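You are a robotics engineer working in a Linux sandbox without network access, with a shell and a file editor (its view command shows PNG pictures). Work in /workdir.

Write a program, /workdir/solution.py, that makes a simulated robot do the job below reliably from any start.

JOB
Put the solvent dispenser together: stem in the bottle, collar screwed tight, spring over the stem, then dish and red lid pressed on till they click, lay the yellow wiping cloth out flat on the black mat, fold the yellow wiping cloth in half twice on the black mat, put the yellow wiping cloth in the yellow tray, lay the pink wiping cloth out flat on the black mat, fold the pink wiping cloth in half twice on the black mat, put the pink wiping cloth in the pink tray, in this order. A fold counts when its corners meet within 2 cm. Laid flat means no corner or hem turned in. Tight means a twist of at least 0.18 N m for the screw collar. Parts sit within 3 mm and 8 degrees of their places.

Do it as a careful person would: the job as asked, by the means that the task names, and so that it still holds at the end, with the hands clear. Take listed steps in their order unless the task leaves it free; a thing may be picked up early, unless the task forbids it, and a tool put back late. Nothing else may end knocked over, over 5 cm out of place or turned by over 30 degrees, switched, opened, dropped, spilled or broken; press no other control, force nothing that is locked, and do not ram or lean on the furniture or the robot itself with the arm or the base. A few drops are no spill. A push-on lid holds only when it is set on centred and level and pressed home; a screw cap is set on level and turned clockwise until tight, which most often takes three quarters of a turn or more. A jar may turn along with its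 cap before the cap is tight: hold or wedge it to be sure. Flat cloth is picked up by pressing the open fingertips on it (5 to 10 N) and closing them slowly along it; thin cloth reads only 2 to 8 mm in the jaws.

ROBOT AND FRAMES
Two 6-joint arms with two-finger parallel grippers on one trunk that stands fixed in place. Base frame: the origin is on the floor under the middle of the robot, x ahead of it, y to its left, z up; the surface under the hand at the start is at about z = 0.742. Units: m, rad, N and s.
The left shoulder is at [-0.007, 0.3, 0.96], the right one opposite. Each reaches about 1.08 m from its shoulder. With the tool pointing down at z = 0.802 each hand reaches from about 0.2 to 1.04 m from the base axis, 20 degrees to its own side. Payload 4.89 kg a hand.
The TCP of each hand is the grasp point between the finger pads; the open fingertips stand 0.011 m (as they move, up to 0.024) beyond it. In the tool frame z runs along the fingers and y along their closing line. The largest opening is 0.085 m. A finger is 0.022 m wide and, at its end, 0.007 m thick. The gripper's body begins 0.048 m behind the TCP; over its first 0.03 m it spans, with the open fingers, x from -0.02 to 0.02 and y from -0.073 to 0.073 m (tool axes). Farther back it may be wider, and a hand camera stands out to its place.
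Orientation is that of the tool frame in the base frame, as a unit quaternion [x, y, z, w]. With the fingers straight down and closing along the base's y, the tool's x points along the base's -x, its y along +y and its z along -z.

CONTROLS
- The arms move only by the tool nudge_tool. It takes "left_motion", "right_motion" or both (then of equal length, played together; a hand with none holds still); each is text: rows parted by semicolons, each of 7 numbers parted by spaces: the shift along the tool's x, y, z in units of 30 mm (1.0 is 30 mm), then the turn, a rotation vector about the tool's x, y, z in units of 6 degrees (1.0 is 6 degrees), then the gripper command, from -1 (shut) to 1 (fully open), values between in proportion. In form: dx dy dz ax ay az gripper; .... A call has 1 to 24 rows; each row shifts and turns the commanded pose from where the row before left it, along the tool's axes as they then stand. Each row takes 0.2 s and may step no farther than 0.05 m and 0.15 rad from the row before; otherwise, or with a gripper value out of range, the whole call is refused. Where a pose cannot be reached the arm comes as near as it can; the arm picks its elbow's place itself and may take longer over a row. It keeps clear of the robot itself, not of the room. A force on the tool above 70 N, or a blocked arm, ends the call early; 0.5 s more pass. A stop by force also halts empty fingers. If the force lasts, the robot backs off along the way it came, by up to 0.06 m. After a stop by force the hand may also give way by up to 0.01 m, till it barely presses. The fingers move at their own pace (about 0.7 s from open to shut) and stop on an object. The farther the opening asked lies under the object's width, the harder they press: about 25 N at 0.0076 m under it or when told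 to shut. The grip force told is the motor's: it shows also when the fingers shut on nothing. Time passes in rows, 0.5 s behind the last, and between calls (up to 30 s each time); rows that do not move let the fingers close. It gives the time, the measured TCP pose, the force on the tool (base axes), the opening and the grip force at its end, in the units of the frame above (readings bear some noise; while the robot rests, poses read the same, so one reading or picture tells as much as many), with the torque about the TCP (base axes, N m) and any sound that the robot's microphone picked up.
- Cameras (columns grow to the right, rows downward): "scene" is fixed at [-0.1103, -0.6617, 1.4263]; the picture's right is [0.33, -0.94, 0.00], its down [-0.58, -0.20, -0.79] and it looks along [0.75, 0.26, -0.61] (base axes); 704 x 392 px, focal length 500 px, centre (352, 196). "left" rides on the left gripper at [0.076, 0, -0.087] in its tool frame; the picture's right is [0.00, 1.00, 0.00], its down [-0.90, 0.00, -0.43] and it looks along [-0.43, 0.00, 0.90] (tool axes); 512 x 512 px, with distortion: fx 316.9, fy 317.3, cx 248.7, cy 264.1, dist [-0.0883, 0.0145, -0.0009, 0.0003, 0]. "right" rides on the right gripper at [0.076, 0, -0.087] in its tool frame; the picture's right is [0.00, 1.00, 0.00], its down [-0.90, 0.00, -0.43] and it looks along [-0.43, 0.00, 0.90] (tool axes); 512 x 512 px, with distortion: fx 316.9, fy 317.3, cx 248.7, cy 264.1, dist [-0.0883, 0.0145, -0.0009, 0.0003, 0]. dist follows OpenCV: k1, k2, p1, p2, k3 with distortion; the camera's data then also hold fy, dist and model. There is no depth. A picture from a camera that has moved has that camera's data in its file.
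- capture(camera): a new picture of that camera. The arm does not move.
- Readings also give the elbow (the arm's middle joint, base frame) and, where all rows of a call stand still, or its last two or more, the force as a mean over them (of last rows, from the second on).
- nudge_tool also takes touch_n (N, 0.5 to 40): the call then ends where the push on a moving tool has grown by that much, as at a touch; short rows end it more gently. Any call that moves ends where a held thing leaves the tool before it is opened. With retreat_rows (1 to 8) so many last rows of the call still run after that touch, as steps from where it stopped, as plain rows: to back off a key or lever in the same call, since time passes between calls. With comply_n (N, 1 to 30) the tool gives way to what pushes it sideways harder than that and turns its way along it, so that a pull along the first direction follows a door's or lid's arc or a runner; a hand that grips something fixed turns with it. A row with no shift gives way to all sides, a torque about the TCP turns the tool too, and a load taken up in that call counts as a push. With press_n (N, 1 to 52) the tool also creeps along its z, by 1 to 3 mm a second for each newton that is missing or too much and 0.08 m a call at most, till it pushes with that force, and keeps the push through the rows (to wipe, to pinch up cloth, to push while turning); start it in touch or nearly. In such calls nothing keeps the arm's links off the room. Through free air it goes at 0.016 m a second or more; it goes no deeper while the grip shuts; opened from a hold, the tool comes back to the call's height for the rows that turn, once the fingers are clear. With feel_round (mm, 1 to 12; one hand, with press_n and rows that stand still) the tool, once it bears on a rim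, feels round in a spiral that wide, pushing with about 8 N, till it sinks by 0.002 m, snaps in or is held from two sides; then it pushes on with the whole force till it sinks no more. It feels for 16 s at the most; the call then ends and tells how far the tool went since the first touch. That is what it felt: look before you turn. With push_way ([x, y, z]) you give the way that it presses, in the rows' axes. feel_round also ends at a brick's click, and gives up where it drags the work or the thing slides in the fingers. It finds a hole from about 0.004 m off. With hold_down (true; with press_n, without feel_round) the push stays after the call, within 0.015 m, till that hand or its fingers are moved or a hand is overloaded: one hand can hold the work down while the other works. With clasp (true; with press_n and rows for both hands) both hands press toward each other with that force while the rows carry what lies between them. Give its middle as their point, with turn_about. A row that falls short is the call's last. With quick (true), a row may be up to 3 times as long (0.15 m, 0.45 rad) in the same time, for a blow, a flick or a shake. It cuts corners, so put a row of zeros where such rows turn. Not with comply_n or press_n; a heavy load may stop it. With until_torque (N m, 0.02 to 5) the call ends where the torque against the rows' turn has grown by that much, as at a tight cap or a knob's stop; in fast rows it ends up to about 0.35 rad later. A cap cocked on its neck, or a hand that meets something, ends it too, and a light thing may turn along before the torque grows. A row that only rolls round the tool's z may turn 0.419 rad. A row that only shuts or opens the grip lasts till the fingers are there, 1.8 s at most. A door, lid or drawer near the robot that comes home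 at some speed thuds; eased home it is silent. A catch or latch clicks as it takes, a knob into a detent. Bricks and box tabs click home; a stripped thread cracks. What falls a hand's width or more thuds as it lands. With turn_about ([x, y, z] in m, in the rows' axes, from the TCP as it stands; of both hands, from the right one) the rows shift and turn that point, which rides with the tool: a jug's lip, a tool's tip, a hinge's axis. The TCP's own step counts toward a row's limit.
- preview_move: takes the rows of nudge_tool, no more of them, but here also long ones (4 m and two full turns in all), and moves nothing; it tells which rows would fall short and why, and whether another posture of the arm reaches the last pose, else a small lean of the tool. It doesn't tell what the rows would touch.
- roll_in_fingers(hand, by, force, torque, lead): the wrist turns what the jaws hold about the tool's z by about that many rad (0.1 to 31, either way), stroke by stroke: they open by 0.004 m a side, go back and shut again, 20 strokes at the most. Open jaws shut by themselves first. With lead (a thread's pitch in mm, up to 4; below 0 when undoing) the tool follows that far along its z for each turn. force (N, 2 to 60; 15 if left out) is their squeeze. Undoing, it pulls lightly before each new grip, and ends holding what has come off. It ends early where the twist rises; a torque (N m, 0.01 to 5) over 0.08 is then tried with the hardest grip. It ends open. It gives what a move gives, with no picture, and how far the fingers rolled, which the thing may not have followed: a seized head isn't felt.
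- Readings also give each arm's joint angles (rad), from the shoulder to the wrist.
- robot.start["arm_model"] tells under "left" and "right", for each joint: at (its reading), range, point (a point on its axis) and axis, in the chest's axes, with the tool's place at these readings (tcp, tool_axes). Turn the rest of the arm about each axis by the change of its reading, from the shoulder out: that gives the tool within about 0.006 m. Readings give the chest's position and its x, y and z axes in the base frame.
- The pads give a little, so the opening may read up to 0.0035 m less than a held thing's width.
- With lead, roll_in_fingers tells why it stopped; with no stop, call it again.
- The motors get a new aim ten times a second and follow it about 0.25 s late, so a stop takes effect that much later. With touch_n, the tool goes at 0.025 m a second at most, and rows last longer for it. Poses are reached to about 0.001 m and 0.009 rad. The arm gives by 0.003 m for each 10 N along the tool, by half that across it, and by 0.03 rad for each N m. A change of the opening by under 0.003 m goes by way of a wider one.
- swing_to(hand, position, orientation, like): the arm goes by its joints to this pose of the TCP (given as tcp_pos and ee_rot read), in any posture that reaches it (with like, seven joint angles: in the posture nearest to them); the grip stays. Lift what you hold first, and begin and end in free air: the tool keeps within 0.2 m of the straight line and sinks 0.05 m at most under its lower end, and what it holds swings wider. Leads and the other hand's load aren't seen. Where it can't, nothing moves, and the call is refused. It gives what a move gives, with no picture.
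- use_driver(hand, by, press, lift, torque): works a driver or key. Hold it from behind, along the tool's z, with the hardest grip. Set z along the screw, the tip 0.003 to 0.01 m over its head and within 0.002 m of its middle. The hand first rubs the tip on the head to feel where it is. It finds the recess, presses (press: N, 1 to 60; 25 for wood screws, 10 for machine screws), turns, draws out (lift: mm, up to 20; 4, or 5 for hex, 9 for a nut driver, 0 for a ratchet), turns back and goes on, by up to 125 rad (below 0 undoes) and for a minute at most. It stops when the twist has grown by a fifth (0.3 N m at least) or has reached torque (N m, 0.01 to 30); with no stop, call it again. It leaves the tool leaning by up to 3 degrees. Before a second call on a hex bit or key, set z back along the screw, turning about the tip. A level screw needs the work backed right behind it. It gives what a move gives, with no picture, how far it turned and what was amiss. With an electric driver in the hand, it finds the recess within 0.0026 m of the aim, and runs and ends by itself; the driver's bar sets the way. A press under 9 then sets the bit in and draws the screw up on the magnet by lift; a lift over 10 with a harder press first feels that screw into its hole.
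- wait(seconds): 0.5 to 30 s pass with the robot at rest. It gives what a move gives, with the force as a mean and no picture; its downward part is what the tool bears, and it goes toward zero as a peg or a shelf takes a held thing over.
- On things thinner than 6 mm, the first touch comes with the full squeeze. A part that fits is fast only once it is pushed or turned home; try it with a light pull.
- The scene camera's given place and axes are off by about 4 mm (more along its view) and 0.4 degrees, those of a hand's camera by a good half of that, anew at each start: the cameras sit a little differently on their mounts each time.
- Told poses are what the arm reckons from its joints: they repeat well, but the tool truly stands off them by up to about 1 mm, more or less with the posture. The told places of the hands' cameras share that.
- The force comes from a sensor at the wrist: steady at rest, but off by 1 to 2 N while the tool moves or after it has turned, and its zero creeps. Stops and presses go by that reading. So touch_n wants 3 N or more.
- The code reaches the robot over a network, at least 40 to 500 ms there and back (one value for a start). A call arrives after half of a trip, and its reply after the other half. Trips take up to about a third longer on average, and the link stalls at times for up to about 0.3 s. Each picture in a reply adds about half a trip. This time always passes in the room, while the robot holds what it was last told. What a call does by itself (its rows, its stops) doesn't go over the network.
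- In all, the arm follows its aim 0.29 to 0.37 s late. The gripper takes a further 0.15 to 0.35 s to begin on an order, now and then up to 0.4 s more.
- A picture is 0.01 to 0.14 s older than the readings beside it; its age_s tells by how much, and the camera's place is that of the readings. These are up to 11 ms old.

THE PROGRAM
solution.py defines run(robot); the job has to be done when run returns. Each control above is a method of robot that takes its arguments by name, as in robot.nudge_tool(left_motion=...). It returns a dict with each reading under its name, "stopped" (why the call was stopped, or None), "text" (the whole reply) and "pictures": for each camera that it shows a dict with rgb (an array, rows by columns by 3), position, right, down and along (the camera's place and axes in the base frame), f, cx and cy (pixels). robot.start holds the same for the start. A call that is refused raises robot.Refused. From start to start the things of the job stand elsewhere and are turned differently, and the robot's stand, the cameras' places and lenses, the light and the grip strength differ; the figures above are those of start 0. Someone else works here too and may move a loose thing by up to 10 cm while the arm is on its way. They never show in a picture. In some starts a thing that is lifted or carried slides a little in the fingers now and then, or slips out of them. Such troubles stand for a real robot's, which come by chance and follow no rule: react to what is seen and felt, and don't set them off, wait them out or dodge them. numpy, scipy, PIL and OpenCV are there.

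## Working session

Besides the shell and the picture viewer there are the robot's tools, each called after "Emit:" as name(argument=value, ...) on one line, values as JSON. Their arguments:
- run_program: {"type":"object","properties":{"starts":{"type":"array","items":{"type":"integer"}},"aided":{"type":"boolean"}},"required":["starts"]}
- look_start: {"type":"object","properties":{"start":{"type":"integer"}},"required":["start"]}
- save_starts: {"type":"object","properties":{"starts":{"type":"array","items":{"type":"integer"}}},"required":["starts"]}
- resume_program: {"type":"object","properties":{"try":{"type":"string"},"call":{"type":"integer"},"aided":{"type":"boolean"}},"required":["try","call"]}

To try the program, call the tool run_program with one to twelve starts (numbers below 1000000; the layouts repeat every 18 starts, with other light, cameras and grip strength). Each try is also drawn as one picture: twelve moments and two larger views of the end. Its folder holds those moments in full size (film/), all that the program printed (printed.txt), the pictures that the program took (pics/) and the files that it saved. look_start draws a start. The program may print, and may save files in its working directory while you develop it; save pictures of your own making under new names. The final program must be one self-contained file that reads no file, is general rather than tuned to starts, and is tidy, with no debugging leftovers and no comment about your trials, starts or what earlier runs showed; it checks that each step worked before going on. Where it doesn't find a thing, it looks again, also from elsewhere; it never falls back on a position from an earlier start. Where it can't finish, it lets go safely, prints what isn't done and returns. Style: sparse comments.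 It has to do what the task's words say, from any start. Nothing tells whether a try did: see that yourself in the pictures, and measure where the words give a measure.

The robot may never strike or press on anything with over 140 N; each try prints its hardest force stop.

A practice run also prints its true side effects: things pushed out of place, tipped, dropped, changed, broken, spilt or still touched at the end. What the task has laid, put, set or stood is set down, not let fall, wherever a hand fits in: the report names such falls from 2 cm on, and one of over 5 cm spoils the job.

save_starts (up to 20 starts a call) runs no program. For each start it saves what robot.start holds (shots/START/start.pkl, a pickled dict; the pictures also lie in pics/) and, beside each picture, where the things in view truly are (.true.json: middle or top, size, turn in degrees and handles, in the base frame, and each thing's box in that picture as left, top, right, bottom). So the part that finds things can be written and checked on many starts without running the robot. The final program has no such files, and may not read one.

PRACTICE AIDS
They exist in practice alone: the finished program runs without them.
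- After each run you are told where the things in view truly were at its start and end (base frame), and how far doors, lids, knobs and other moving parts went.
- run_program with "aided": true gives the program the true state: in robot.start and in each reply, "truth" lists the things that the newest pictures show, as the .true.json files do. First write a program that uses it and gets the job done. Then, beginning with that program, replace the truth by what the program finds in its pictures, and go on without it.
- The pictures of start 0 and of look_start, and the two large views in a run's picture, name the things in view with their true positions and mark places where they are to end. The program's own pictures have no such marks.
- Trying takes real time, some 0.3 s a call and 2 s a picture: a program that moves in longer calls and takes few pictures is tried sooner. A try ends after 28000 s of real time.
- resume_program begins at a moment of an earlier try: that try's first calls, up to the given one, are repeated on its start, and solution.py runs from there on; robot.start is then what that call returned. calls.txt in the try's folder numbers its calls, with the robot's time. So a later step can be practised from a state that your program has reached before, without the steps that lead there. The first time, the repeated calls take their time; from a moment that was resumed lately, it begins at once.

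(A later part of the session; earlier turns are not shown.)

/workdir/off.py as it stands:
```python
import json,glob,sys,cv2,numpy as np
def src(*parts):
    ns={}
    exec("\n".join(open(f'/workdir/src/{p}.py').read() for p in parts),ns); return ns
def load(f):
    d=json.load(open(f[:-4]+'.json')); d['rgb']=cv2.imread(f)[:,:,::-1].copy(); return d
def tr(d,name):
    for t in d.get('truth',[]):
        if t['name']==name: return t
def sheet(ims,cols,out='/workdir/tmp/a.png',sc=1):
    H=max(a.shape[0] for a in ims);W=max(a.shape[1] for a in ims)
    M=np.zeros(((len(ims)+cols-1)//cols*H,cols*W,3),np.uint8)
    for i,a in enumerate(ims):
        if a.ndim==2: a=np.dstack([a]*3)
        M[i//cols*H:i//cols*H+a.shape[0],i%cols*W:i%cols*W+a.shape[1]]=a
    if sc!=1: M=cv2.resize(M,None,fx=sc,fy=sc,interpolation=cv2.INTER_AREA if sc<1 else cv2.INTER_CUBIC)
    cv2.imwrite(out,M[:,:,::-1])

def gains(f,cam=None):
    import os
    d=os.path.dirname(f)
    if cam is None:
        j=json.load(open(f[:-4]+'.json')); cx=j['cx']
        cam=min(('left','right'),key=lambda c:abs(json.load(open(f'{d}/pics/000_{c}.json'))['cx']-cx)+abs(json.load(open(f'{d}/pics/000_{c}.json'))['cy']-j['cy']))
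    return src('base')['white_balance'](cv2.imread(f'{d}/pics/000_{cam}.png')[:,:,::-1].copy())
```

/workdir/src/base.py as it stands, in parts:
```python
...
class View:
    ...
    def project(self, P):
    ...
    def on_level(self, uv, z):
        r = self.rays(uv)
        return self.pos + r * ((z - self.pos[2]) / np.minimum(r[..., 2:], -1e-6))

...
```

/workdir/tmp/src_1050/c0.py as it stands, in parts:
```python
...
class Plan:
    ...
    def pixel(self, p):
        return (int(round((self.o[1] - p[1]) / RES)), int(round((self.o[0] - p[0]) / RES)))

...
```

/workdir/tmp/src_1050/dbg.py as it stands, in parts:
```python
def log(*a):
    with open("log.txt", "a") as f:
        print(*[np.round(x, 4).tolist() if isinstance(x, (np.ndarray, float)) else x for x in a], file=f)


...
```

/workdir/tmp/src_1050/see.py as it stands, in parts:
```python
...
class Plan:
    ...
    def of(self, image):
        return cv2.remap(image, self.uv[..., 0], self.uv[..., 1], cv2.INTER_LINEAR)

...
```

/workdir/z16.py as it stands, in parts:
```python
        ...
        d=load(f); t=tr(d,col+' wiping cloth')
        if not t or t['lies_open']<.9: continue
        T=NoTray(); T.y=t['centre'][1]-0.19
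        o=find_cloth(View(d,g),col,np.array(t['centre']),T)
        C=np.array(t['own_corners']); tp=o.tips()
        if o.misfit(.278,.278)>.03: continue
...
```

```bash
cd /workdir; grep -E "^(press|turn|sink|feel|picked)" runs/032_start1015/log.txt | cut -c1-200; echo;  grep -E "^(press|turn)" runs/032_start1016/log.txt | cut -c1-200
```

```text
picked stem 30.7 [0.8082, -0.1762, 0.7709] yaw 0.02 F [-0.3, -0.3, -0.1] Tz -0.01 gap 0.0203  
picked stem 54.2 [0.4722, -0.4421, 0.7751] yaw -1.45 F [-0.2, -0.1, 0.3] Tz -0.01 gap 0.0121  
picked collar 81.7 [0.8344, -0.5693, 0.7642] yaw -0.00 F [-0.3, -0.7, 0.1] Tz -0.01 gap 0.0389  
sink 0.0226 90.0 [0.791, -0.3855, 0.8723] yaw 0.01 F [0.3, 0.1, 0.1] Tz -0.02 gap 0.0389 STOP the force on the tool chang 
feel 0.0212 91.5 [0.7903, -0.3854, 0.8709] yaw 0.01 F [-1.5, 0.6, 7.1] Tz -0.01 gap 0.0389  
sink 0.0208 94.0 [0.7905, -0.3853, 0.8705] yaw 0.01 F [0.3, 0.0, -0.1] Tz -0.01 gap 0.0389 STOP the force on the tool chang 
feel 0.0197 95.6 [0.7907, -0.3852, 0.8694] yaw -0.00 F [-2.2, -0.2, 8.8] Tz -0.01 gap 0.0389  
sink -0.0002 99.0 [0.7904, -0.3852, 0.8495] yaw 0.01 F [0.4, 0.1, -0.7] Tz 0.01 gap 0.0389 STOP the force on the tool chang 
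press 108.2 [0.7913, -0.3856, 0.8505] yaw 2.70 F [-0.5, -0.3, 8.0] Tz 0.03 gap 0.0389  
turn 0.01 110.3 [0.7912, -0.3852, 0.85] yaw 1.34 F [0.4, 0.4, 5.9] Tz 0.02 gap 0.0389  
turn 0.04 112.7 [0.7912, -0.3858, 0.8495] yaw -0.01 F [2.0, 0.1, 4.8] Tz 0.03 gap 0.0389  
turn 0.05 114.9 [0.7927, -0.3854, 0.8489] yaw -1.36 F [5.1, 1.6, 6.6] Tz 0.01 gap 0.0389  
turn 0.08 117.2 [0.7935, -0.3866, 0.848] yaw -2.71 F [4.5, -1.6, 7.4] Tz 0.02 gap 0.0389  
press 129.4 [0.7936, -0.3867, 0.8499] yaw 2.70 F [-1.0, -0.2, 7.6] Tz 0.03 gap 0.038  
turn 0.01 131.5 [0.7941, -0.3864, 0.8492] yaw 1.35 F [0.2, 0.6, 6.0] Tz 0.02 gap 0.038  
turn 0.04 133.8 [0.7946, -0.3868, 0.8482] yaw 0.00 F [1.3, -0.5, 6.8] Tz 0.04 gap 0.038  
turn 0.04 135.9 [0.7938, -0.3872, 0.8473] yaw -1.35 F [1.3, -0.9, 5.3] Tz 0.02 gap 0.038  
turn 0.06 138.1 [0.7936, -0.3868, 0.8467] yaw -2.70 F [-1.5, 0.5, 6.9] Tz 0.03 gap 0.038  
press 150.2 [0.7939, -0.3867, 0.8496] yaw 2.69 F [-0.5, 0.8, 9.3] Tz 0.0 gap 0.0389  
turn 0.02 152.4 [0.7936, -0.3872, 0.8491] yaw 1.34 F [-0.4, -0.5, 6.2] Tz 0.02 gap 0.0383  
turn 0.04 154.5 [0.7935, -0.3871, 0.8483] yaw -0.01 F [-1.5, -0.6, 6.7] Tz 0.03 gap 0.0383  
turn 0.09 156.7 [0.7941, -0.3866, 0.8466] yaw -1.36 F [1.0, 0.9, 6.0] Tz 0.08 gap 0.0376  
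turn 0.15 158.8 [0.795, -0.3866, 0.8461] yaw -2.70 F [1.1, -0.2, 7.8] Tz 0.14 gap 0.0376  
press 170.9 [0.7956, -0.3866, 0.8496] yaw 2.70 F [-2.5, 0.1, 14.8] Tz 0.01 gap 0.0389  
turn 0.13 172.5 [0.7957, -0.3867, 0.847] yaw 2.11 F [-0.2, -0.1, 13.6] Tz 0.14 gap 0.0376  
turn 0.15 174.1 [0.7959, -0.3868, 0.8447] yaw 1.51 F [-1.1, -1.1, 14.5] Tz 0.15 gap 0.0376  
turn 0.16 175.7 [0.7963, -0.3864, 0.839] yaw 0.91 F [-0.8, -0.3, 13.5] Tz 0.16 gap 0.0376  
press 185.6 [0.7966, -0.3869, 0.8468] yaw 2.69 F [-2.0, -0.6, 17.6] Tz 0.0 gap 0.0389  
turn 0.16 187.2 [0.7977, -0.3867, 0.8413] yaw 2.10 F [0.5, -0.4, 16.6] Tz 0.16 gap 0.0376  
turn 0.41 188.7 [0.797, -0.3868, 0.838] yaw 1.51 F [-3.5, -1.8, 24.0] Tz 0.4 gap 0.0376  
press 199.5 [0.7978, -0.3868, 0.8423] yaw -1.00 F [-2.0, -0.6, 11.4] Tz -0.05 gap 0.0383  
turn 0.51 201.1 [0.7981, -0.3874, 0.838] yaw -1.59 F [-1.0, 0.0, 23.6] Tz 0.5 gap 0.0376  
press 212.0 [0.7991, -0.3872, 0.8458] yaw 2.70 F [-0.9, 1.4, 17.5] Tz -0.07 gap 0.0383  
turn 0.24 213.6 [0.7996, -0.3881, 0.8389] yaw 2.11 F [-0.3, -0.4, 18.0] Tz 0.23 gap 0.038  

press 68.5 [0.8399, -0.3346, 0.8509] yaw 2.70 F [1.5, -4.1, 7.9] Tz -0.14 gap 0.0384  
turn -0.01 70.4 [0.8398, -0.3338, 0.8501] yaw 1.35 F [1.1, -2.2, 5.3] Tz -0.07 gap 0.0384  
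turn 0.03 72.3 [0.8403, -0.3334, 0.8494] yaw -0.00 F [-0.9, 1.0, 5.6] Tz 0.03 gap 0.0384  
turn 0.02 74.2 [0.8408, -0.3335, 0.8488] yaw -1.35 F [-2.1, 4.4, 5.9] Tz 0.09 gap 0.0384  
turn 0.02 76.0 [0.8414, -0.3337, 0.8478] yaw -2.70 F [-1.7, 5.9, 6.1] Tz 0.15 gap 0.0384  
press 85.8 [0.8408, -0.3335, 0.8493] yaw 2.70 F [1.7, -3.7, 8.4] Tz -0.14 gap 0.0388  
turn 0.01 87.7 [0.841, -0.3339, 0.849] yaw 1.34 F [2.2, -4.0, 5.5] Tz -0.06 gap 0.0388  
turn 0.04 89.6 [0.8416, -0.3342, 0.8481] yaw -0.00 F [0.4, -2.1, 6.0] Tz 0.03 gap 0.0388  
turn 0.07 91.4 [0.8413, -0.3344, 0.8474] yaw -1.35 F [-2.6, 0.1, 6.9] Tz 0.12 gap 0.0388  
turn 0.05 93.3 [0.8412, -0.3339, 0.8466] yaw -2.71 F [-5.0, 3.0, 6.6] Tz 0.17 gap 0.0388  
press 103.7 [0.8411, -0.3334, 0.8503] yaw 2.70 F [1.2, -3.6, 8.7] Tz -0.12 gap 0.0384  
turn 0.01 105.5 [0.842, -0.3337, 0.8497] yaw 1.35 F [2.2, -2.3, 5.8] Tz -0.06 gap 0.0384  
turn 0.13 107.4 [0.8415, -0.3331, 0.8492] yaw -0.00 F [-0.5, 0.3, 6.2] Tz 0.12 gap 0.0384  
turn 0.19 108.8 [0.8417, -0.3338, 0.8478] yaw -0.60 F [-1.0, 0.2, 12.3] Tz 0.21 gap 0.0384  
turn 0.30 110.0 [0.8423, -0.3335, 0.8452] yaw -1.19 F [-2.4, 1.0, 15.0] Tz 0.35 gap 0.0388  
```

```bash
cd /workdir; ls runs/032_start1015 runs/032_start1015/film | head -60; grep -h "inhand stem" runs/032*/log.txt | head -30; for r in runs/032*; do echo $r $(grep -E "^turn" $r/log.txt | awk '{print $2"@"$6}' | tr -d ']' | tail -6) $(grep -m1 "('bottle'" $r/log.txt | cut -c1-120) $(grep -m1 "gap 0.03[0-9]* [0-9][0-9]\." $r/trace.txt | sed 's/.*gap//' | cut -c1-14); done
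```

```text
runs/032_start1015:
calls.txt
film
film.png
log.txt
pics
printed.txt
s01_gripstem.json
s01_gripstem.png
s02_aim.json
s02_aim.png
s03_overstem.json
s03_overstem.png
s04_gripcollar.json
s04_gripcollar.png
s05_aim.json
s05_aim.png
solution.py
trace.txt

runs/032_start1015/film:
00_0s.png
01_19s.png
02_31s.png
03_50s.png
04_69s.png
05_89s.png
06_101s.png
07_121s.png
08_145s.png
09_176s.png
10_196s.png
11_225s.png
inhand stem [0.0421, 0.0006, 0.0409] 82
inhand stem [0.0417, -0.0001, 0.041] 1
inhand stem [0.0419, -0.0007, 0.0404] 82
inhand stem [0.0414, -0.0003, 0.0402] 0
inhand stem [0.0412, -0.0002, 0.0407] 82
inhand stem [0.0419, -0.0, 0.0401] 82
inhand stem [0.0417, -0.0005, 0.0404] 0
inhand stem [0.043, -0.0, 0.0375] 89
inhand stem [0.0429, -0.0006, 0.0373] 7
inhand stem [0.0428, 0.0001, 0.0366] 7
inhand stem [0.0436, -0.0, 0.037] 9
inhand stem [0.041, 0.0005, 0.0408] 82
inhand stem [0.0399, -0.0006, 0.041] 1
inhand stem [0.0421, -0.0007, 0.04] 82
inhand stem [0.0424, -0.0007, 0.0406] 0
inhand stem [0.0421, 0.0014, 0.0408] 82
inhand stem [0.0418, 0.0004, 0.0419] 0
inhand stem [0.0424, -0.0001, 0.0412] 82
inhand stem [0.0408, 0.0003, 0.0418] 1
inhand stem [0.0406, 0.0012, 0.0413] 81
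inhand stem [0.0394, -0.0003, 0.0413] 2
inhand stem [0.0411, 0.0009, 0.0398] 82
inhand stem [0.0392, 0.0003, 0.0404] 0
inhand stem [0.041, -0.0007, 0.0401] 82
inhand stem [0.0413, -0.0001, 0.0406] 0
inhand stem [0.0429, -0.0002, 0.0416] 82
inhand stem [0.0428, 0.0002, 0.0418] 1
runs/032_start1009 0.04@0.848 0.04@0.8471 0.03@0.8493 0.17@0.8486 0.22@0.8473 0.26@0.8447 [('collar', [0.792, -0.335, 0.829], 173.0, 0), ('bottle', [0.792, -0.335, 0.786], 166.0, 0)] 0.0381 31.8
runs/032_start1010 0.09@0.8464 0.13@0.8457 0.19@0.8444 0.17@0.8398 0.23@0.8456 0.26@0.8429 [('collar', [0.793, -0.385, 0.829], -50.0, 0), ('bottle', [0.793, -0.385, 0.786], -48.0, 0)] 0.0385 32.2
runs/032_start1011 0.04@0.8493 0.15@0.8486 0.22@0.8481 0.22@0.847 0.14@0.8453 0.28@0.8424 [('collar', [0.793, -0.434, 0.829], -122.0, 0), ('bottle', [0.793, -0.434, 0.786], 112.0, 0)] 0.038 43.7
runs/032_start1012
runs/032_start1013 0.02@0.8487 0.02@0.8481 -0.01@0.8478 0.05@0.8465 0.17@0.849 0.31@0.8488 [('collar', [0.843, -0.335, 0.829], -151.0, 0), ('bottle', [0.843, -0.335, 0.786], -39.0, 0)] 0.0385 25.5
runs/032_start1014 0.01@0.8476 0.00@0.8472 0.02@0.8489 0.17@0.8482 0.17@0.8478 0.25@0.8472 [('collar', [0.842, -0.336, 0.829], -53.0, 0), ('bottle', [0.842, -0.336, 0.786], 163.0, 0)] 0.0388 41.6
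runs/032_start1015 0.15@0.8447 0.16@0.839 0.16@0.8413 0.41@0.838 0.51@0.838 0.24@0.8389 0.0389 19.5
runs/032_start1016 0.07@0.8474 0.05@0.8466 0.01@0.8497 0.13@0.8492 0.19@0.8478 0.30@0.8452 [('collar', [0.843, -0.333, 0.829], -45.0, 0), ('bottle', [0.843, -0.333, 0.786], 163.0, 0)] 0.0388 31.6
runs/032_start1017 0.04@0.8487 0.01@0.8479 0.03@0.8491 0.17@0.8484 0.19@0.8474 0.25@0.8469 [('collar', [0.843, -0.385, 0.829], -113.0, 0), ('bottle', [0.843, -0.385, 0.786], 166.0, 0)] 0.0389 40.2
runs/032_start1018 0.02@0.8465 0.03@0.8458 0.03@0.8482 0.15@0.8462 0.16@0.8428 0.28@0.8418 [('collar', [0.841, -0.335, 0.829], -52.0, 0), ('bottle', [0.841, -0.335, 0.786], 176.0, 0)] 0.0386 26.7
runs/032_start1019 0.02@0.8478 0.04@0.8473 0.03@0.8488 0.13@0.8477 0.20@0.8462 0.27@0.8439 [('collar', [0.891, -0.436, 0.829], 49.0, 0), ('bottle', [0.891, -0.436, 0.786], 164.0, 0)] 0.0375 26.4
runs/032_start1020 0.01@0.8482 0.04@0.8476 0.04@0.849 0.11@0.8485 0.19@0.848 0.30@0.847 [('collar', [0.795, -0.387, 0.829], -165.0, 0), ('bottle', [0.795, -0.387, 0.786], 162.0, 0)] 0.0388 44.5
```

```bash
cd /workdir; python3 - <<'E'
from off import *
ims=[]
for r in ('1012','1016','1013'):
    for tag in ('gripstem','aim','overstem'):
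        f=sorted(glob.glob(f'runs/032_start{r}/s*_{tag}.png'))[0]
        ims.append(load(f)['rgb'])
sheet(ims,3,sc=.8)
E
```

```text
(no output)
```

View /workdir/tmp/a.png

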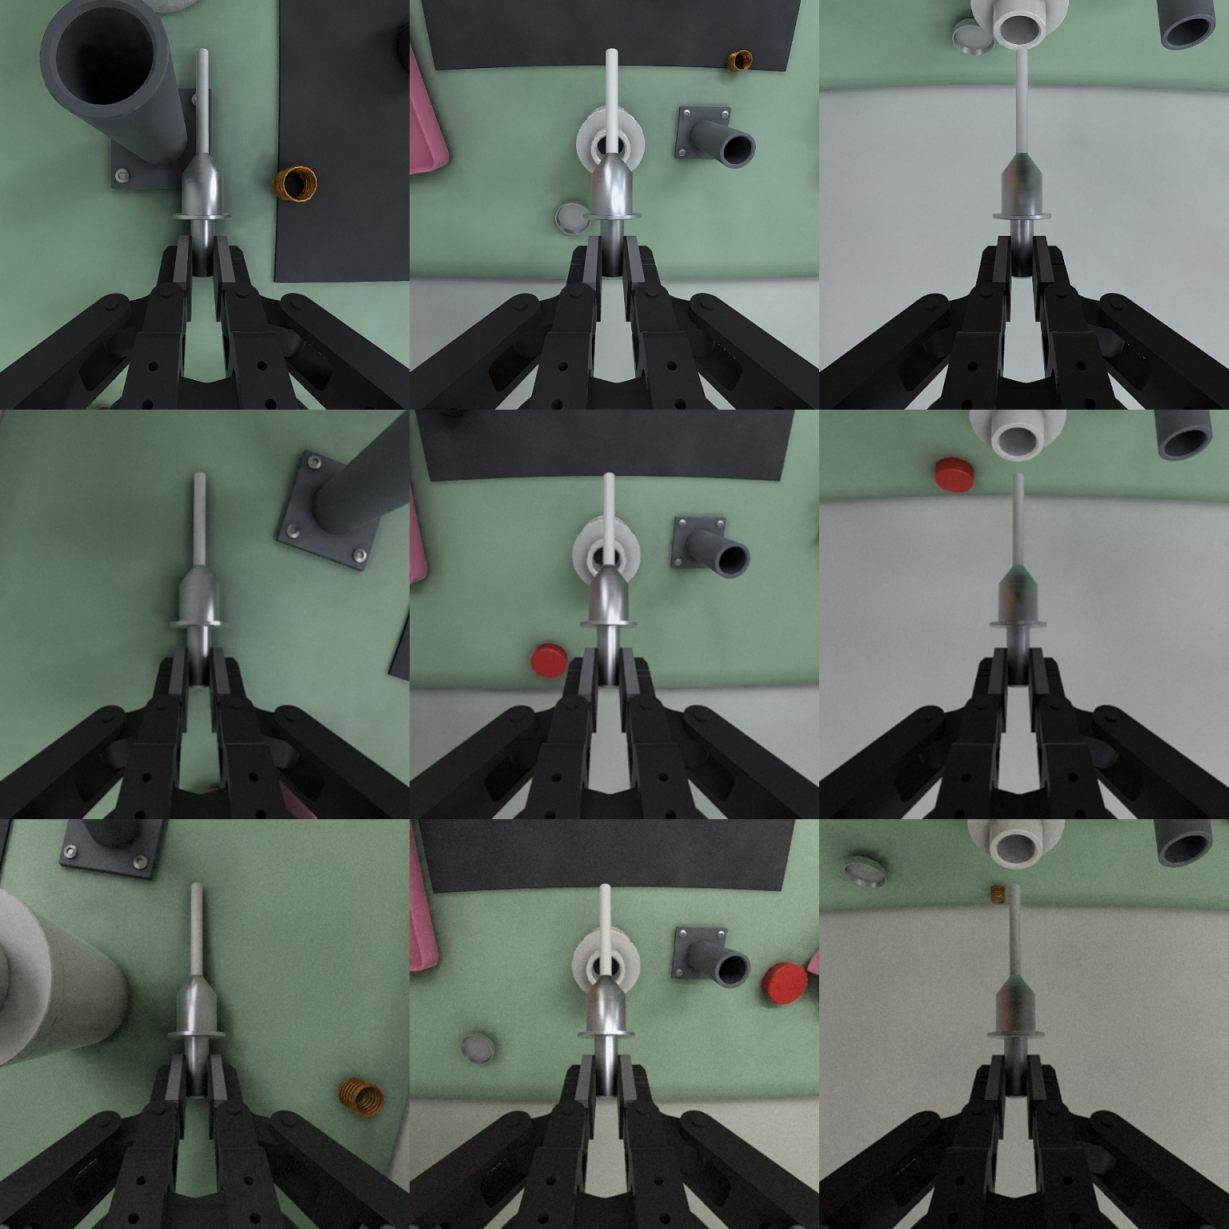

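```bash
cd /workdir; cat z11.py; grep -E "^(took|stretch|scan|hems)" runs/032_start1013/log.txt | awk '{printf "%s | ", $0} /hems/ {print ""}' | cut -c1-260; for r in runs/032*; do echo $r $(grep -E "^calib" $r/log.txt | cut -c1-50); done
```

```text
import glob,re,os,sys
from off import *
ims=[]
lo,hi=float(sys.argv[1]),float(sys.argv[2])
for r in sorted(sum((glob.glob('runs/%s*'%b) for b in sys.argv[3:]),[])):
    fs=sorted(glob.glob(r+'/v*_lay.png'),key=lambda f:int(re.search(r'/v(\d+)',f).group(1)))
    L=open(r+'/log.txt').read().split('\n'); idx=[i for i,l in enumerate(L) if l.startswith('  T lay')]
    for f,i in zip(fs,idx):
        op=float(re.search(r'\]\] ([\d.]+)',L[i]).group(1))
        if L[i-1].startswith('stretch') and L[i-2].startswith('took right 0.07'):
            j=max(k for k in range(i) if L[k].startswith('scan')); H=np.array(eval(L[j+1][8:])); H=H[np.argsort(-H[:,2])]
            d=np.round((H[0,2]-H[:,2])*1000).astype(int)
            info='len %s st %s'%(L[j].split()[3][:5],L[i-1].split()[2][:5])
            ja=max(k for k in range(j) if L[k].startswith('took left'))
            print(r[-3:],op,info,L[i-1].split()[3],'drops',d[1:],'gapA',L[ja].split()[3],'gapQ',L[i-2].split()[3],'lenA',L[ja-2].split()[3][:5])
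            if lo<=op<hi:
                a=cv2.imread(f)[:,:,::-1][70:-70,70:-70]; a=cv2.resize(a,(250,250),interpolation=cv2.INTER_AREA); cv2.putText(a,'%s %.2f %s'%(r[-3:],op,info),(2,12),0,.42,(0,255,255),1); ims.append(a)
sheet(ims,6)
hems [] spread 0.3224 218.6 | 
scan left len 0.2459 242.7 | took left 0.014 0.002 249.0 | scan right len 0.2671 266.2 | took right 0.07 0.002 272.9 | stretch 0.2221 0.2502 True [0.002, 0.002] | hems [4.1, 10.3, 10.7, 15.0, 15.9] spread 0.4705 288.9 | 
stretch 0.2706 0.3203 False [0.002, 0.0024] | hems [15.1, 16.2] spread 0.4733 314.5 | 
scan left len 0.3139 343.1 | took left 0.014 0.002 354.0 | scan right len 0.2624 372.1 | took right 0.07 0.0024 379.3 | stretch 0.2117 0.2491 True [0.002, 0.0024] | hems [7.2, 8.3, 9.4, 9.6, 10.3] spread 0.518 395.2 | 
scan left len 0.3123 424.2 | took left 0.014 0.002 433.3 | scan right len 0.3007 452.7 | took right 0.07 0.0029 458.6 | stretch 0.2411 0.264 True [0.002, 0.0029] | hems [] spread 0.3689 475.2 | 
scan left len 0.227 500.9 | took left 0.014 0.002 507.0 | scan right len 0.2895 524.9 | took right 0.07 0.0024 531.6 | stretch 0.2369 0.2508 True [0.002, 0.0024] | hems [] spread 0.2349 545.9 | 
scan left len 0.203 571.6 | took left 0.014 0.0015 577.8 | scan right len 0.2985 594.9 | took right 0.07 0.0 601.3 | scan right len 0.3074 612.9 | took right 0.07 0.0024 623.7 | stretch 0.2452 0.2481 True [0.0015, 0.0024] | hems [] spread 0.3019 638.1 | 
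scan left len 0.309 667.0 | took left 0.014 0.002 673.5 | scan right len 0.319 689.6 | took right 0.07 0.0024 697.4 | stretch 0.2838 0.3192 True [0.0015, 0.0024] | hems [6.1, 6.8] spread 0.5835 713.2 | 
scan left len 0.3218 737.6 | took left 0.014 0.0015 743.4 | scan right len 0.2917 762.7 | took right 0.07 0.0035 770.5 | stretch 0.2384 0.2654 True [0.0015, 0.0035] | hems [] spread 0.3506 786.2 | 
scan left len 0.2966 818.5 | took left 0.014 0.002 826.8 | scan right len 0.279 845.9 | took right 0.07 0.0084 852.8 | stretch 0.2319 0.2627 True [0.002, 0.0029] | hems [] spread 0.3802 869.9 | 
scan left len 0.2234 894.6 | took left 0.014 0.002 900.6 | scan right len 0.2676 918.7 | took right 0.07 0.004 929.8 | stretch 0.2103 0.2343 True [0.002, 0.0035] | hems [] spread 0.3468 945.3 | 
scan left len 0.2924 970.0 | took left 0.014 0.0015 976.5 | scan right len 0.2671 994.6 | took right 0.07 0.0 1003.8 | scan right len 0.269 1013.4 | took right 0.07 0.002 1019.8 | stretch 0.2131 0.2366 True [0.0015, 0.002] | 
runs/032_start1009 calib [0.7889, -0.3348, -0.0001, -0.0006, 0.0036]
runs/032_start1010 calib [0.7904, -0.3847, 0.0005, 0.0007, 0.0011] [-
runs/032_start1011 calib [0.7895, -0.4336, 0.0002, -0.0015, 0.0053] [
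runs/032_start1012 calib [0.7899, -0.4841, 0.0, 0.0015, 0.0018] [0.0,
runs/032_start1013 calib [0.8399, -0.3347, -0.0011, -0.0014, 0.0029]
runs/032_start1014 calib [0.8398, -0.3338, 0.0046, 0.0005, 0.0006] [0
runs/032_start1015 calib [0.7893, -0.385, -0.0007, 0.0005, 0.0052] [0
runs/032_start1016 calib [0.8391, -0.3339, -0.0016, -0.0005, 0.0037]
runs/032_start1017 calib [0.8397, -0.3842, 0.0001, 0.0019, 0.0031] [-
runs/032_start1018 calib [0.8385, -0.3342, -0.0007, -0.0006, 0.002] [
runs/032_start1019 calib [0.889, -0.4357, 0.0019, 0.0026, 0.0011] [-0
runs/032_start1020 calib [0.7903, -0.3853, -0.0011, -0.0002, 0.0028]
```

```bash
cd /workdir; python3 - <<'E'
from off import *
import re,os
ims=[]
fs=sorted(glob.glob('runs/032_start1013/v*.png'),key=lambda f:int(re.search(r'/v(\d+)',f).group(1)))
for f in fs:
    t=f.split('_')[-1][:-4]
    if t in('pre','lay'):
        a=cv2.imread(f)[:,:,::-1]
        a=a[100:-100,100:-100] if t=='lay' else a[60:380,96:416]
        a=cv2.resize(a,(230,230),interpolation=cv2.INTER_AREA); cv2.putText(a,os.path.basename(f)[1:-4],(2,12),0,.42,(0,255,255),1); ims.append(a)
sheet(ims[1:],7)
E
```

```text
(no output)
```

View /workdir/tmp/a.png

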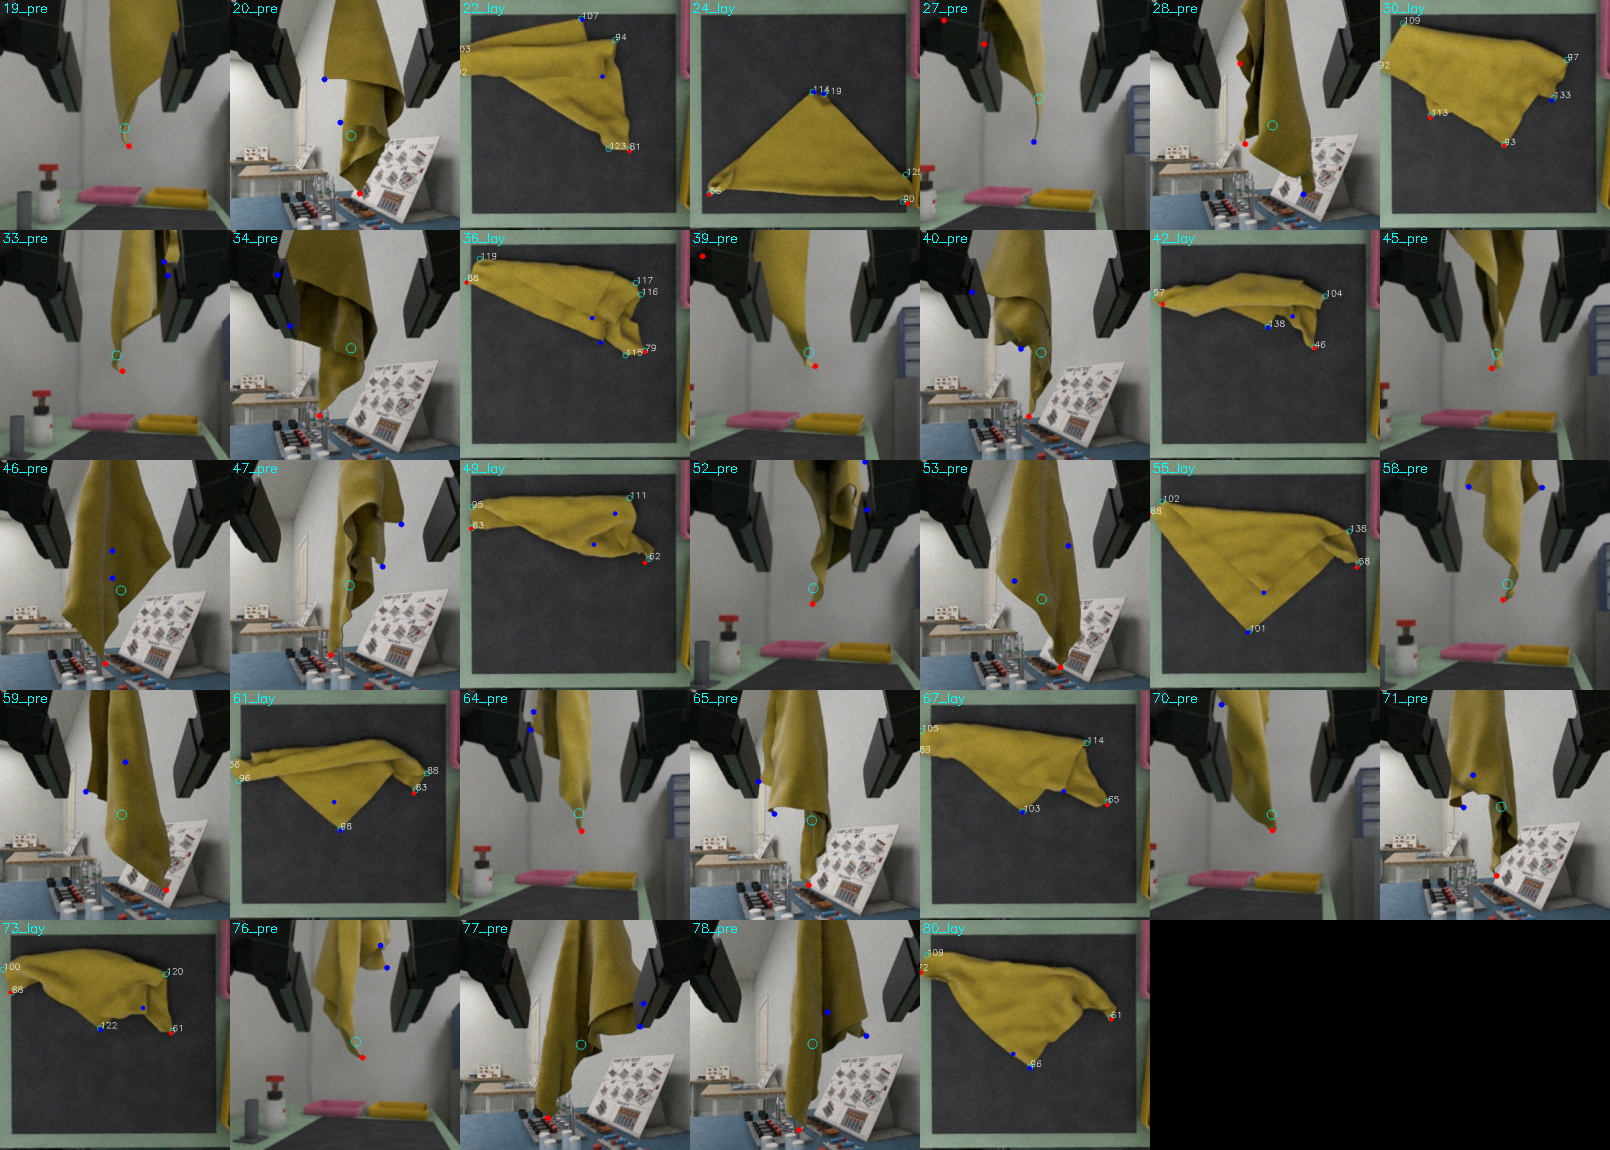

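```bash
cd /workdir; cat > z18.py <<'E'
import glob,re,os,sys
from off import *
ims=[]
for r in sorted(sum((glob.glob('runs/%s*'%b) for b in sys.argv[1:]),[])):
    if '1013' in r: continue
    fs=sorted(glob.glob(r+'/v*_lay.png'),key=lambda f:int(re.search(r'/v(\d+)',f).group(1)))
    L=open(r+'/log.txt').read().split('\n'); idx=[i for i,l in enumerate(L) if l.startswith('  T lay')]
    for f,i in zip(fs,idx):
        op=float(re.search(r'\]\] ([\d.]+)',L[i]).group(1))
        if L[i-1].startswith('stretch') and L[i-2].startswith('took right 0.07'):
            nxt=[k for k in idx if k>i]; o2=re.search(r'\]\] ([\d.]+)',L[nxt[0]]).group(1) if nxt else ''
            rel=nxt and not any(l.startswith('scan') for l in L[i:nxt[0]])
            a=cv2.imread(f)[:,:,::-1][90:-130,40:-120]; a=cv2.resize(a,(220,190),interpolation=cv2.INTER_AREA); cv2.putText(a,'%s %.2f %s'%(r[-2:],op,'->'+o2 if rel else 'X'),(2,185),0,.5,(0,255,255),1); ims.append(a)
sheet(ims,7)
E
python3 z18.py 032
```

```text
(no output)
```

View /workdir/tmp/a.png

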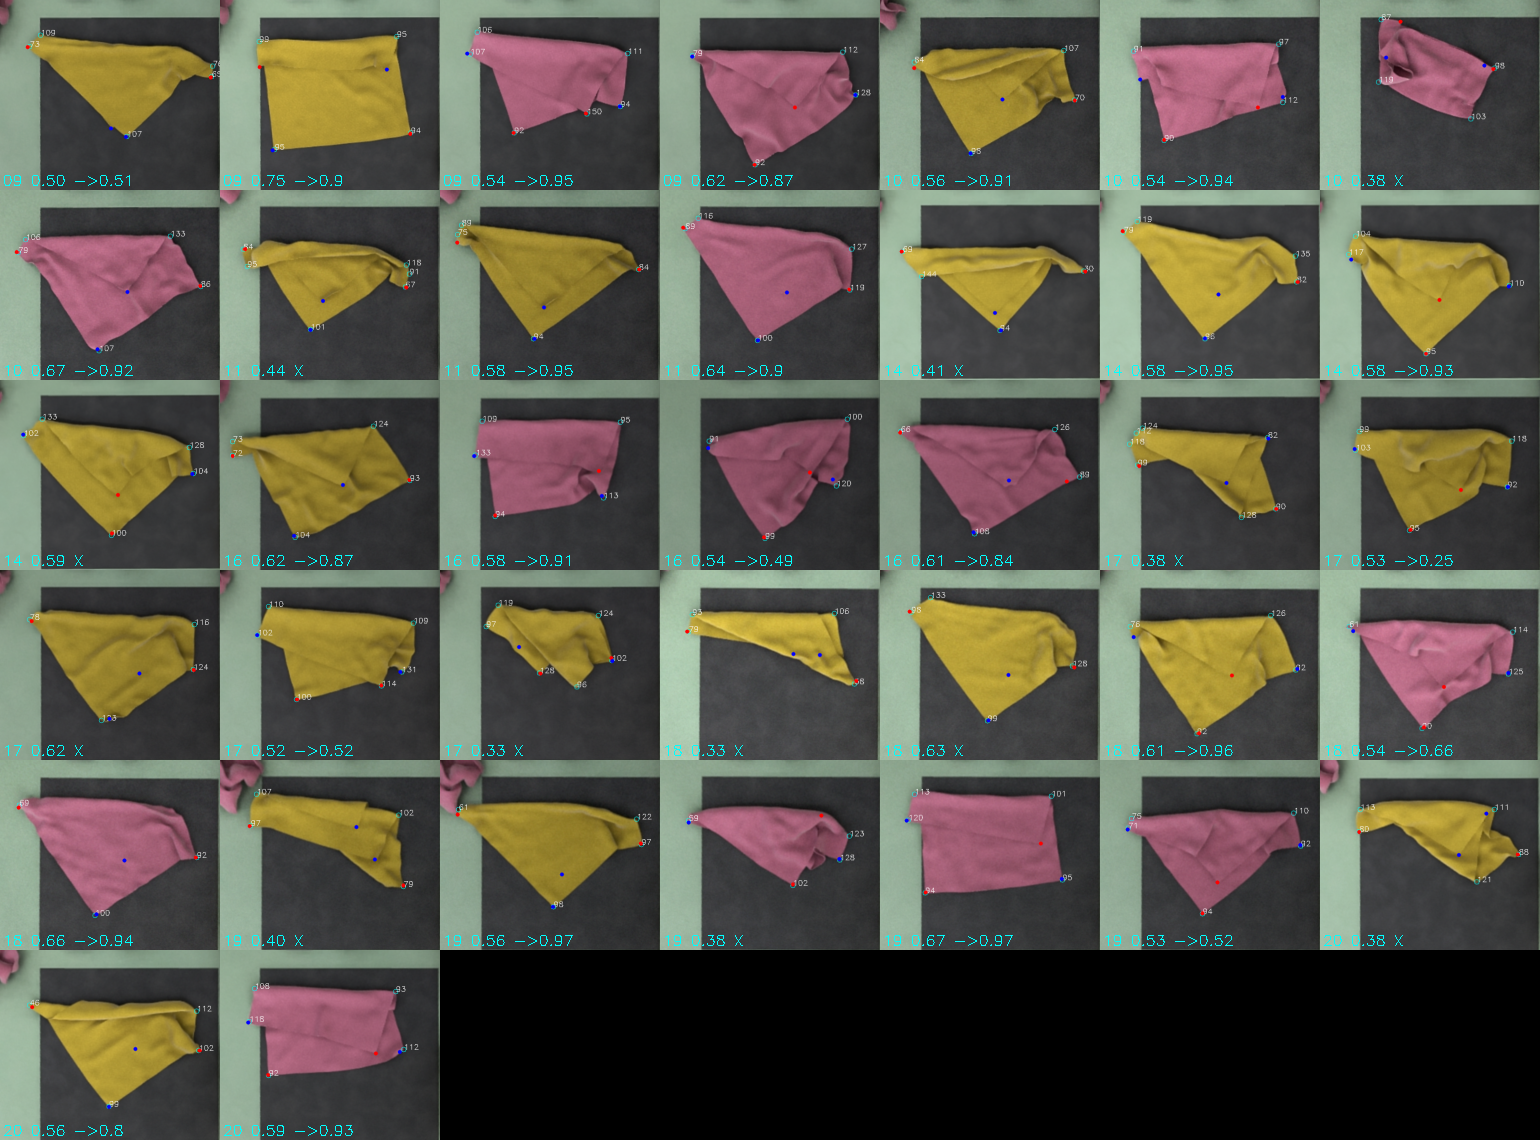

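```bash
cd /workdir; cat > z19.py <<'E'
import glob,re,os,sys
from off import *
ims=[]
for r in sorted(sum((glob.glob('runs/%s*'%b) for b in sys.argv[1:]),[])):
    fs=sorted(glob.glob(r+'/v*_lay.png'),key=lambda f:int(re.search(r'/v(\d+)',f).group(1)))
    L=open(r+'/log.txt').read().split('\n'); idx=[i for i,l in enumerate(L) if l.startswith('  T lay')]
    for f,i in zip(fs,idx):
        op=float(re.search(r'\]\] ([\d.]+)',L[i]).group(1))
        if L[i-1].startswith('unroll') and op>.9 and any(l.startswith('nicks') for l in L[i+1:i+4]):
            n=[l for l in L[i+1:i+4] if l.startswith('nicks')][0]
            print(r[-2:],os.path.basename(f)[:4],op,L[i-1][7:12],L[i+1][7:].replace('.0,',',').replace('.0]',']'),n)
            a=cv2.imread(f)[:,:,::-1][110:-110,110:-110]; a=cv2.resize(a,(270,270),interpolation=cv2.INTER_AREA); cv2.putText(a,'%s %s %s'%(r[-2:],os.path.basename(f)[:4],n[5:]),(2,265),0,.45,(0,255,255),1); ims.append(a)
sheet(ims,6)
E
python3 z19.py 032
```

```text
09 v61_ 0.98 [np.f short [10, 7, -1, 5] long [7, 3] dent 1 area 1.0046 True nicks [4, 11, 2, 4]
09 v65_ 0.99 [np.f short [10, 7, 1, 2] long [5, 5] dent 0 area 1.0098 True nicks [5, 9, 3, 4]
09 v69_ 0.99 [np.f short [12, 7, 1, 2] long [5, 4] dent 2 area 1.0115 True nicks [2, 11, 3, 4]
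09 v73_ 0.99 [np.f short [11, 8, 0, 2] long [5, 5] dent 2 area 1.0113 True nicks [3, 8, 3, 3]
10 v26_ 0.98 [np.f short [14, 10, 9, 3] long [-1, 7] dent 1 area 0.9717 True nicks [6, 2, 6, 4]
10 v83_ 0.96 [np.f short [7, 13, 11, 8] long [6, 1] dent 3 area 0.9688 True nicks [2, 5, 5, 12]
11 v36_ 1.0 [np.f short [9, 6, 6, 11] long [0, 4] dent 2 area 0.9826 True nicks [8, 4, 4, 4]
11 v65_ 0.92 [np.f short [67, 2, 7, 3] long [3, 3] dent 0 area 0.9385 True nicks [7, 5, 7, 8]
11 v69_ 0.96 [np.f short [35, 1, 6, 6] long [4, 3] dent 11 area 0.9722 True nicks [9, 1, 8, 8]
11 v73_ 0.99 [np.f short [23, 4, 4, 7] long [6, 3] dent 6 area 0.9935 True nicks [7, 4, 7, 7]
14 v34_ 0.98 [np.f short [7, 21, 16, 10] long [2, 4] dent 0 area 0.9649 True nicks [6, 10, 9, 4]
14 v40_ 0.99 [np.f short [7, 10, 14, 4] long [3, 2] dent 0 area 0.9858 True nicks [4, 6, 10, 3]
14 v46_ 0.98 [np.f short [6, 14, 8, 5] long [3, 4] dent 0 area 0.9881 True nicks [2, 6, 9, 3]
14 v52_ 0.99 [np.f short [4, 14, 9, 3] long [4, 3] dent 0 area 0.9854 True nicks [3, 5, 10, 3]
14 v62_ 0.97 [np.f short [13, 11, 13, 15] long [1, 2] dent 0 area 0.9792 True nicks [5, 14, 4, 9]
16 v54_ 0.97 [np.f short [14, 7, 2, 3] long [6, 1] dent 2 area 0.9901 True nicks [3, 5, 4, 2]
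16 v58_ 0.98 [np.f short [13, 11, -1, 2] long [7, 4] dent 0 area 1.0087 True nicks [5, 11, 5, 2]
16 v62_ 0.99 [np.f short [9, 12, 0, 3] long [6, 6] dent 0 area 1.0157 True nicks [5, 14, 4, 1]
16 v66_ 0.99 [np.f short [11, 12, 2, 3] long [7, 4] dent 0 area 1.0078 True nicks [4, 16, 4, 3]
16 v87_ 0.96 [np.f short [20, 12, 10, 8] long [1, 3] dent 2 area 0.9719 True nicks [5, 7, 12, 3]
17 v49_ 0.98 [np.f short [8, 12, 4, 6] long [3, 1] dent 2 area 0.9892 True nicks [4, 10, 5, 4]
17 v53_ 0.98 [np.f short [11, 10, 2, 4] long [4, 2] dent 2 area 0.9844 True nicks [2, 11, 5, 5]
18 v72_ 0.97 [np.f short [14, 9, 6, 9] long [9, 2] dent 0 area 0.9844 True nicks [10, 5, 4, 7]
20 v32_ 0.91 [np.f short [13, 4, 50, 5] long [-5, 6] dent 9 area 0.9027 True nicks [4, 10, 3, 4]
20 v61_ 0.98 [np.f short [0, 9, 1, 2] long [6, 5] dent 3 area 1.0096 True nicks [0, 11, 1, 5]
20 v65_ 1.0 [np.f short [2, 9, -0, 2] long [7, 3] dent 3 area 1.0087 True nicks [1, 11, 2, 4]
```

View /workdir/tmp/a.png

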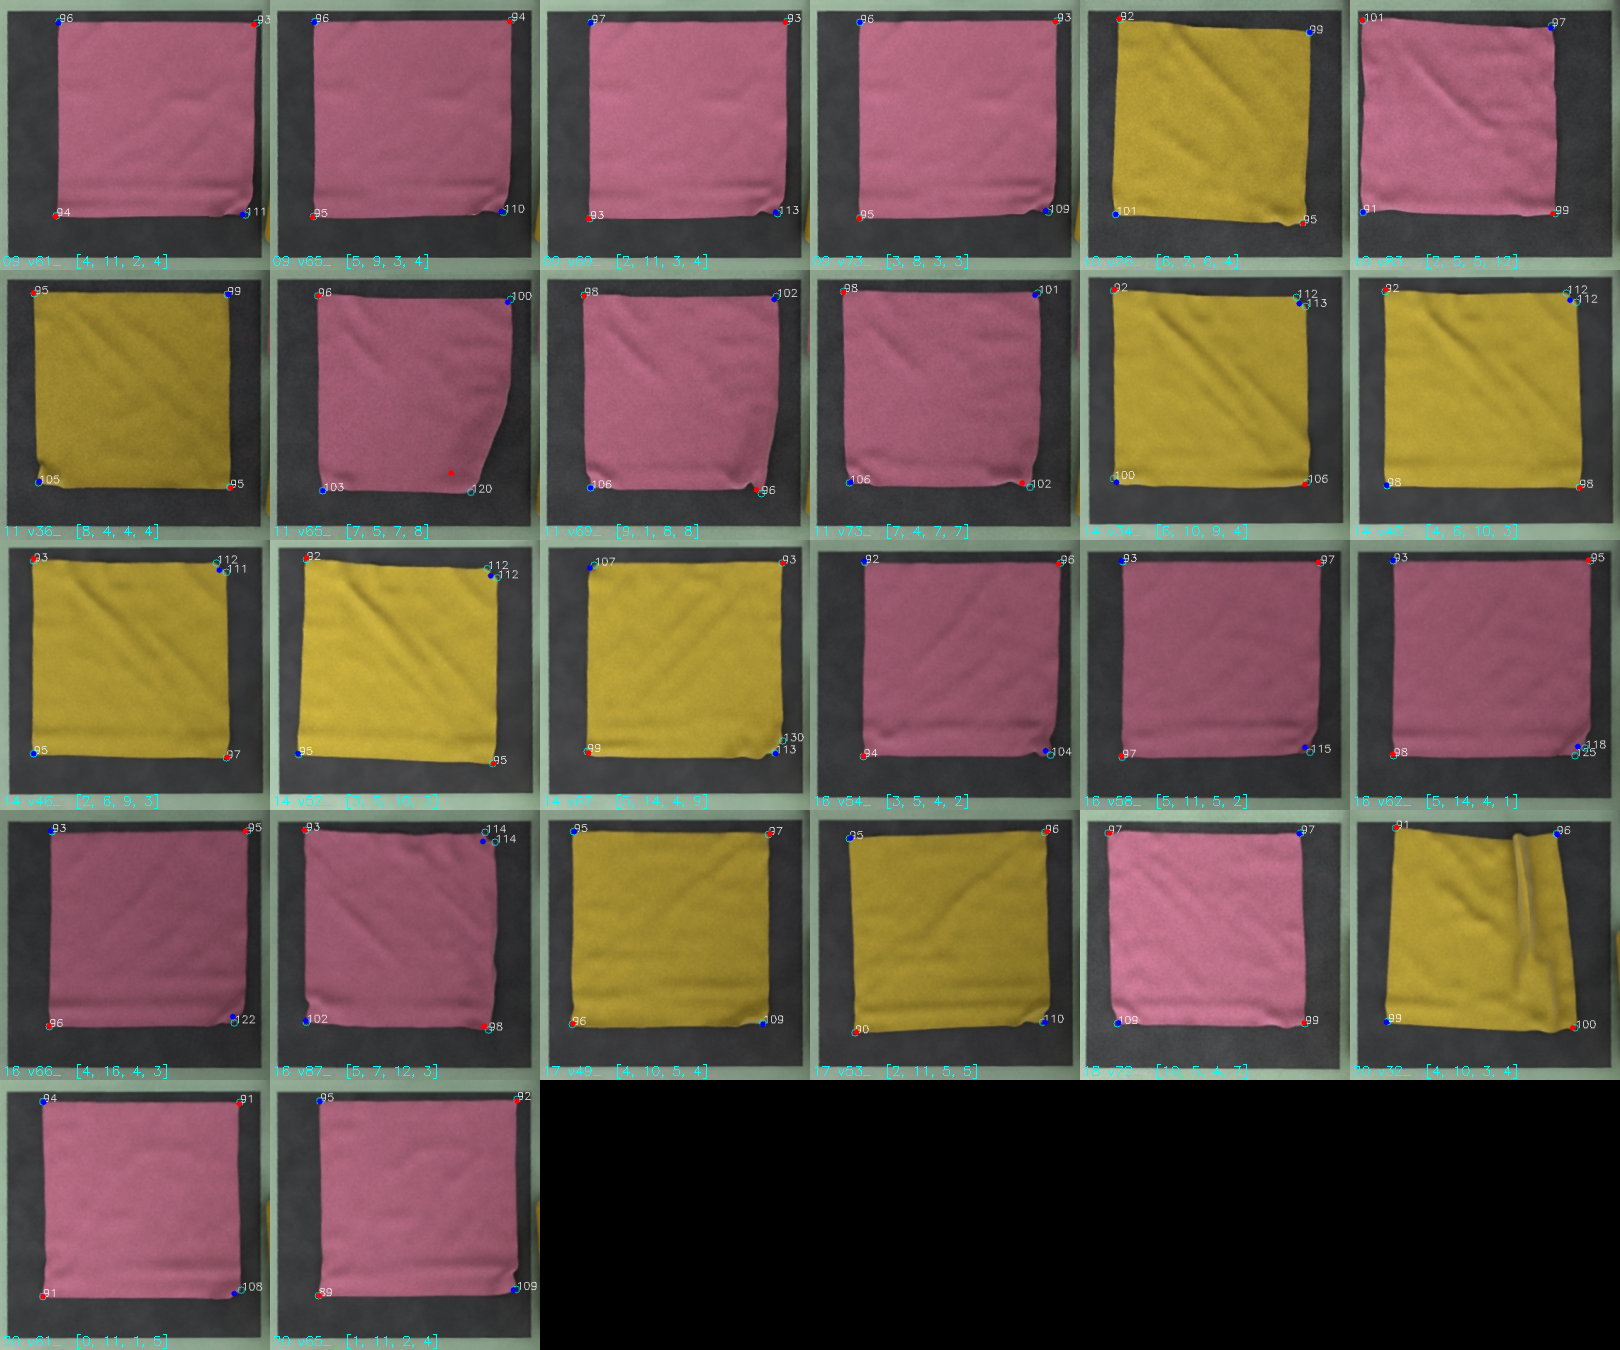

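```bash
cd /workdir; cat > z20.py <<'E'
from off import *
import re
ns=src('base','see','csee','rig','dbg')
ims=[]
for r,ns_,k in (('1009',(58,60,62,64,66,68),1),('1016',(51,53,55,57,61,65),1),('1014',(31,33,35,39,51,61),2),('1020',(58,60,62,64,66,68),1)):
    for n in ns_:
        f=glob.glob(f'runs/032_start{r}/s{n:02d}_lay.png')
        if not f: ims.append(np.zeros((250,250,3),np.uint8)); continue
        f=f[0]; d=load(f); v=ns['View'](d,gains(f,'right'))
        t=max([t for t in d['truth'] if 'wiping' in t['name']],key=lambda t:t['lies_open'])
        C=np.array(t['own_corners']); c=C[np.argmax(C@np.array([(-1,1,0),(-1,-1,0),(1,-1,0),(1,1,0)][k]))]
        m=c+0.02*ns['unit'](C.mean(0)-c)
        pl=ns['Plan'](v,m,0.05,0.745,0.0004); im=pl.of(v.rgb).astype(float); im=np.clip((im-40)*1.5,0,255).astype(np.uint8)
        cv2.circle(im,tuple(int(x) for x in pl.pixel(v.on_level(v.project(c),.745))),2,(0,0,255),-1)
        cv2.putText(im,'%s s%d z%.0f %.2f'%(r,n,1000*(c[2]-.743),t['lies_open']),(2,14),0,.5,(0,255,255),1); ims.append(im)
sheet(ims,6)
E
python3 z20.py
```

```text
(no output)
```

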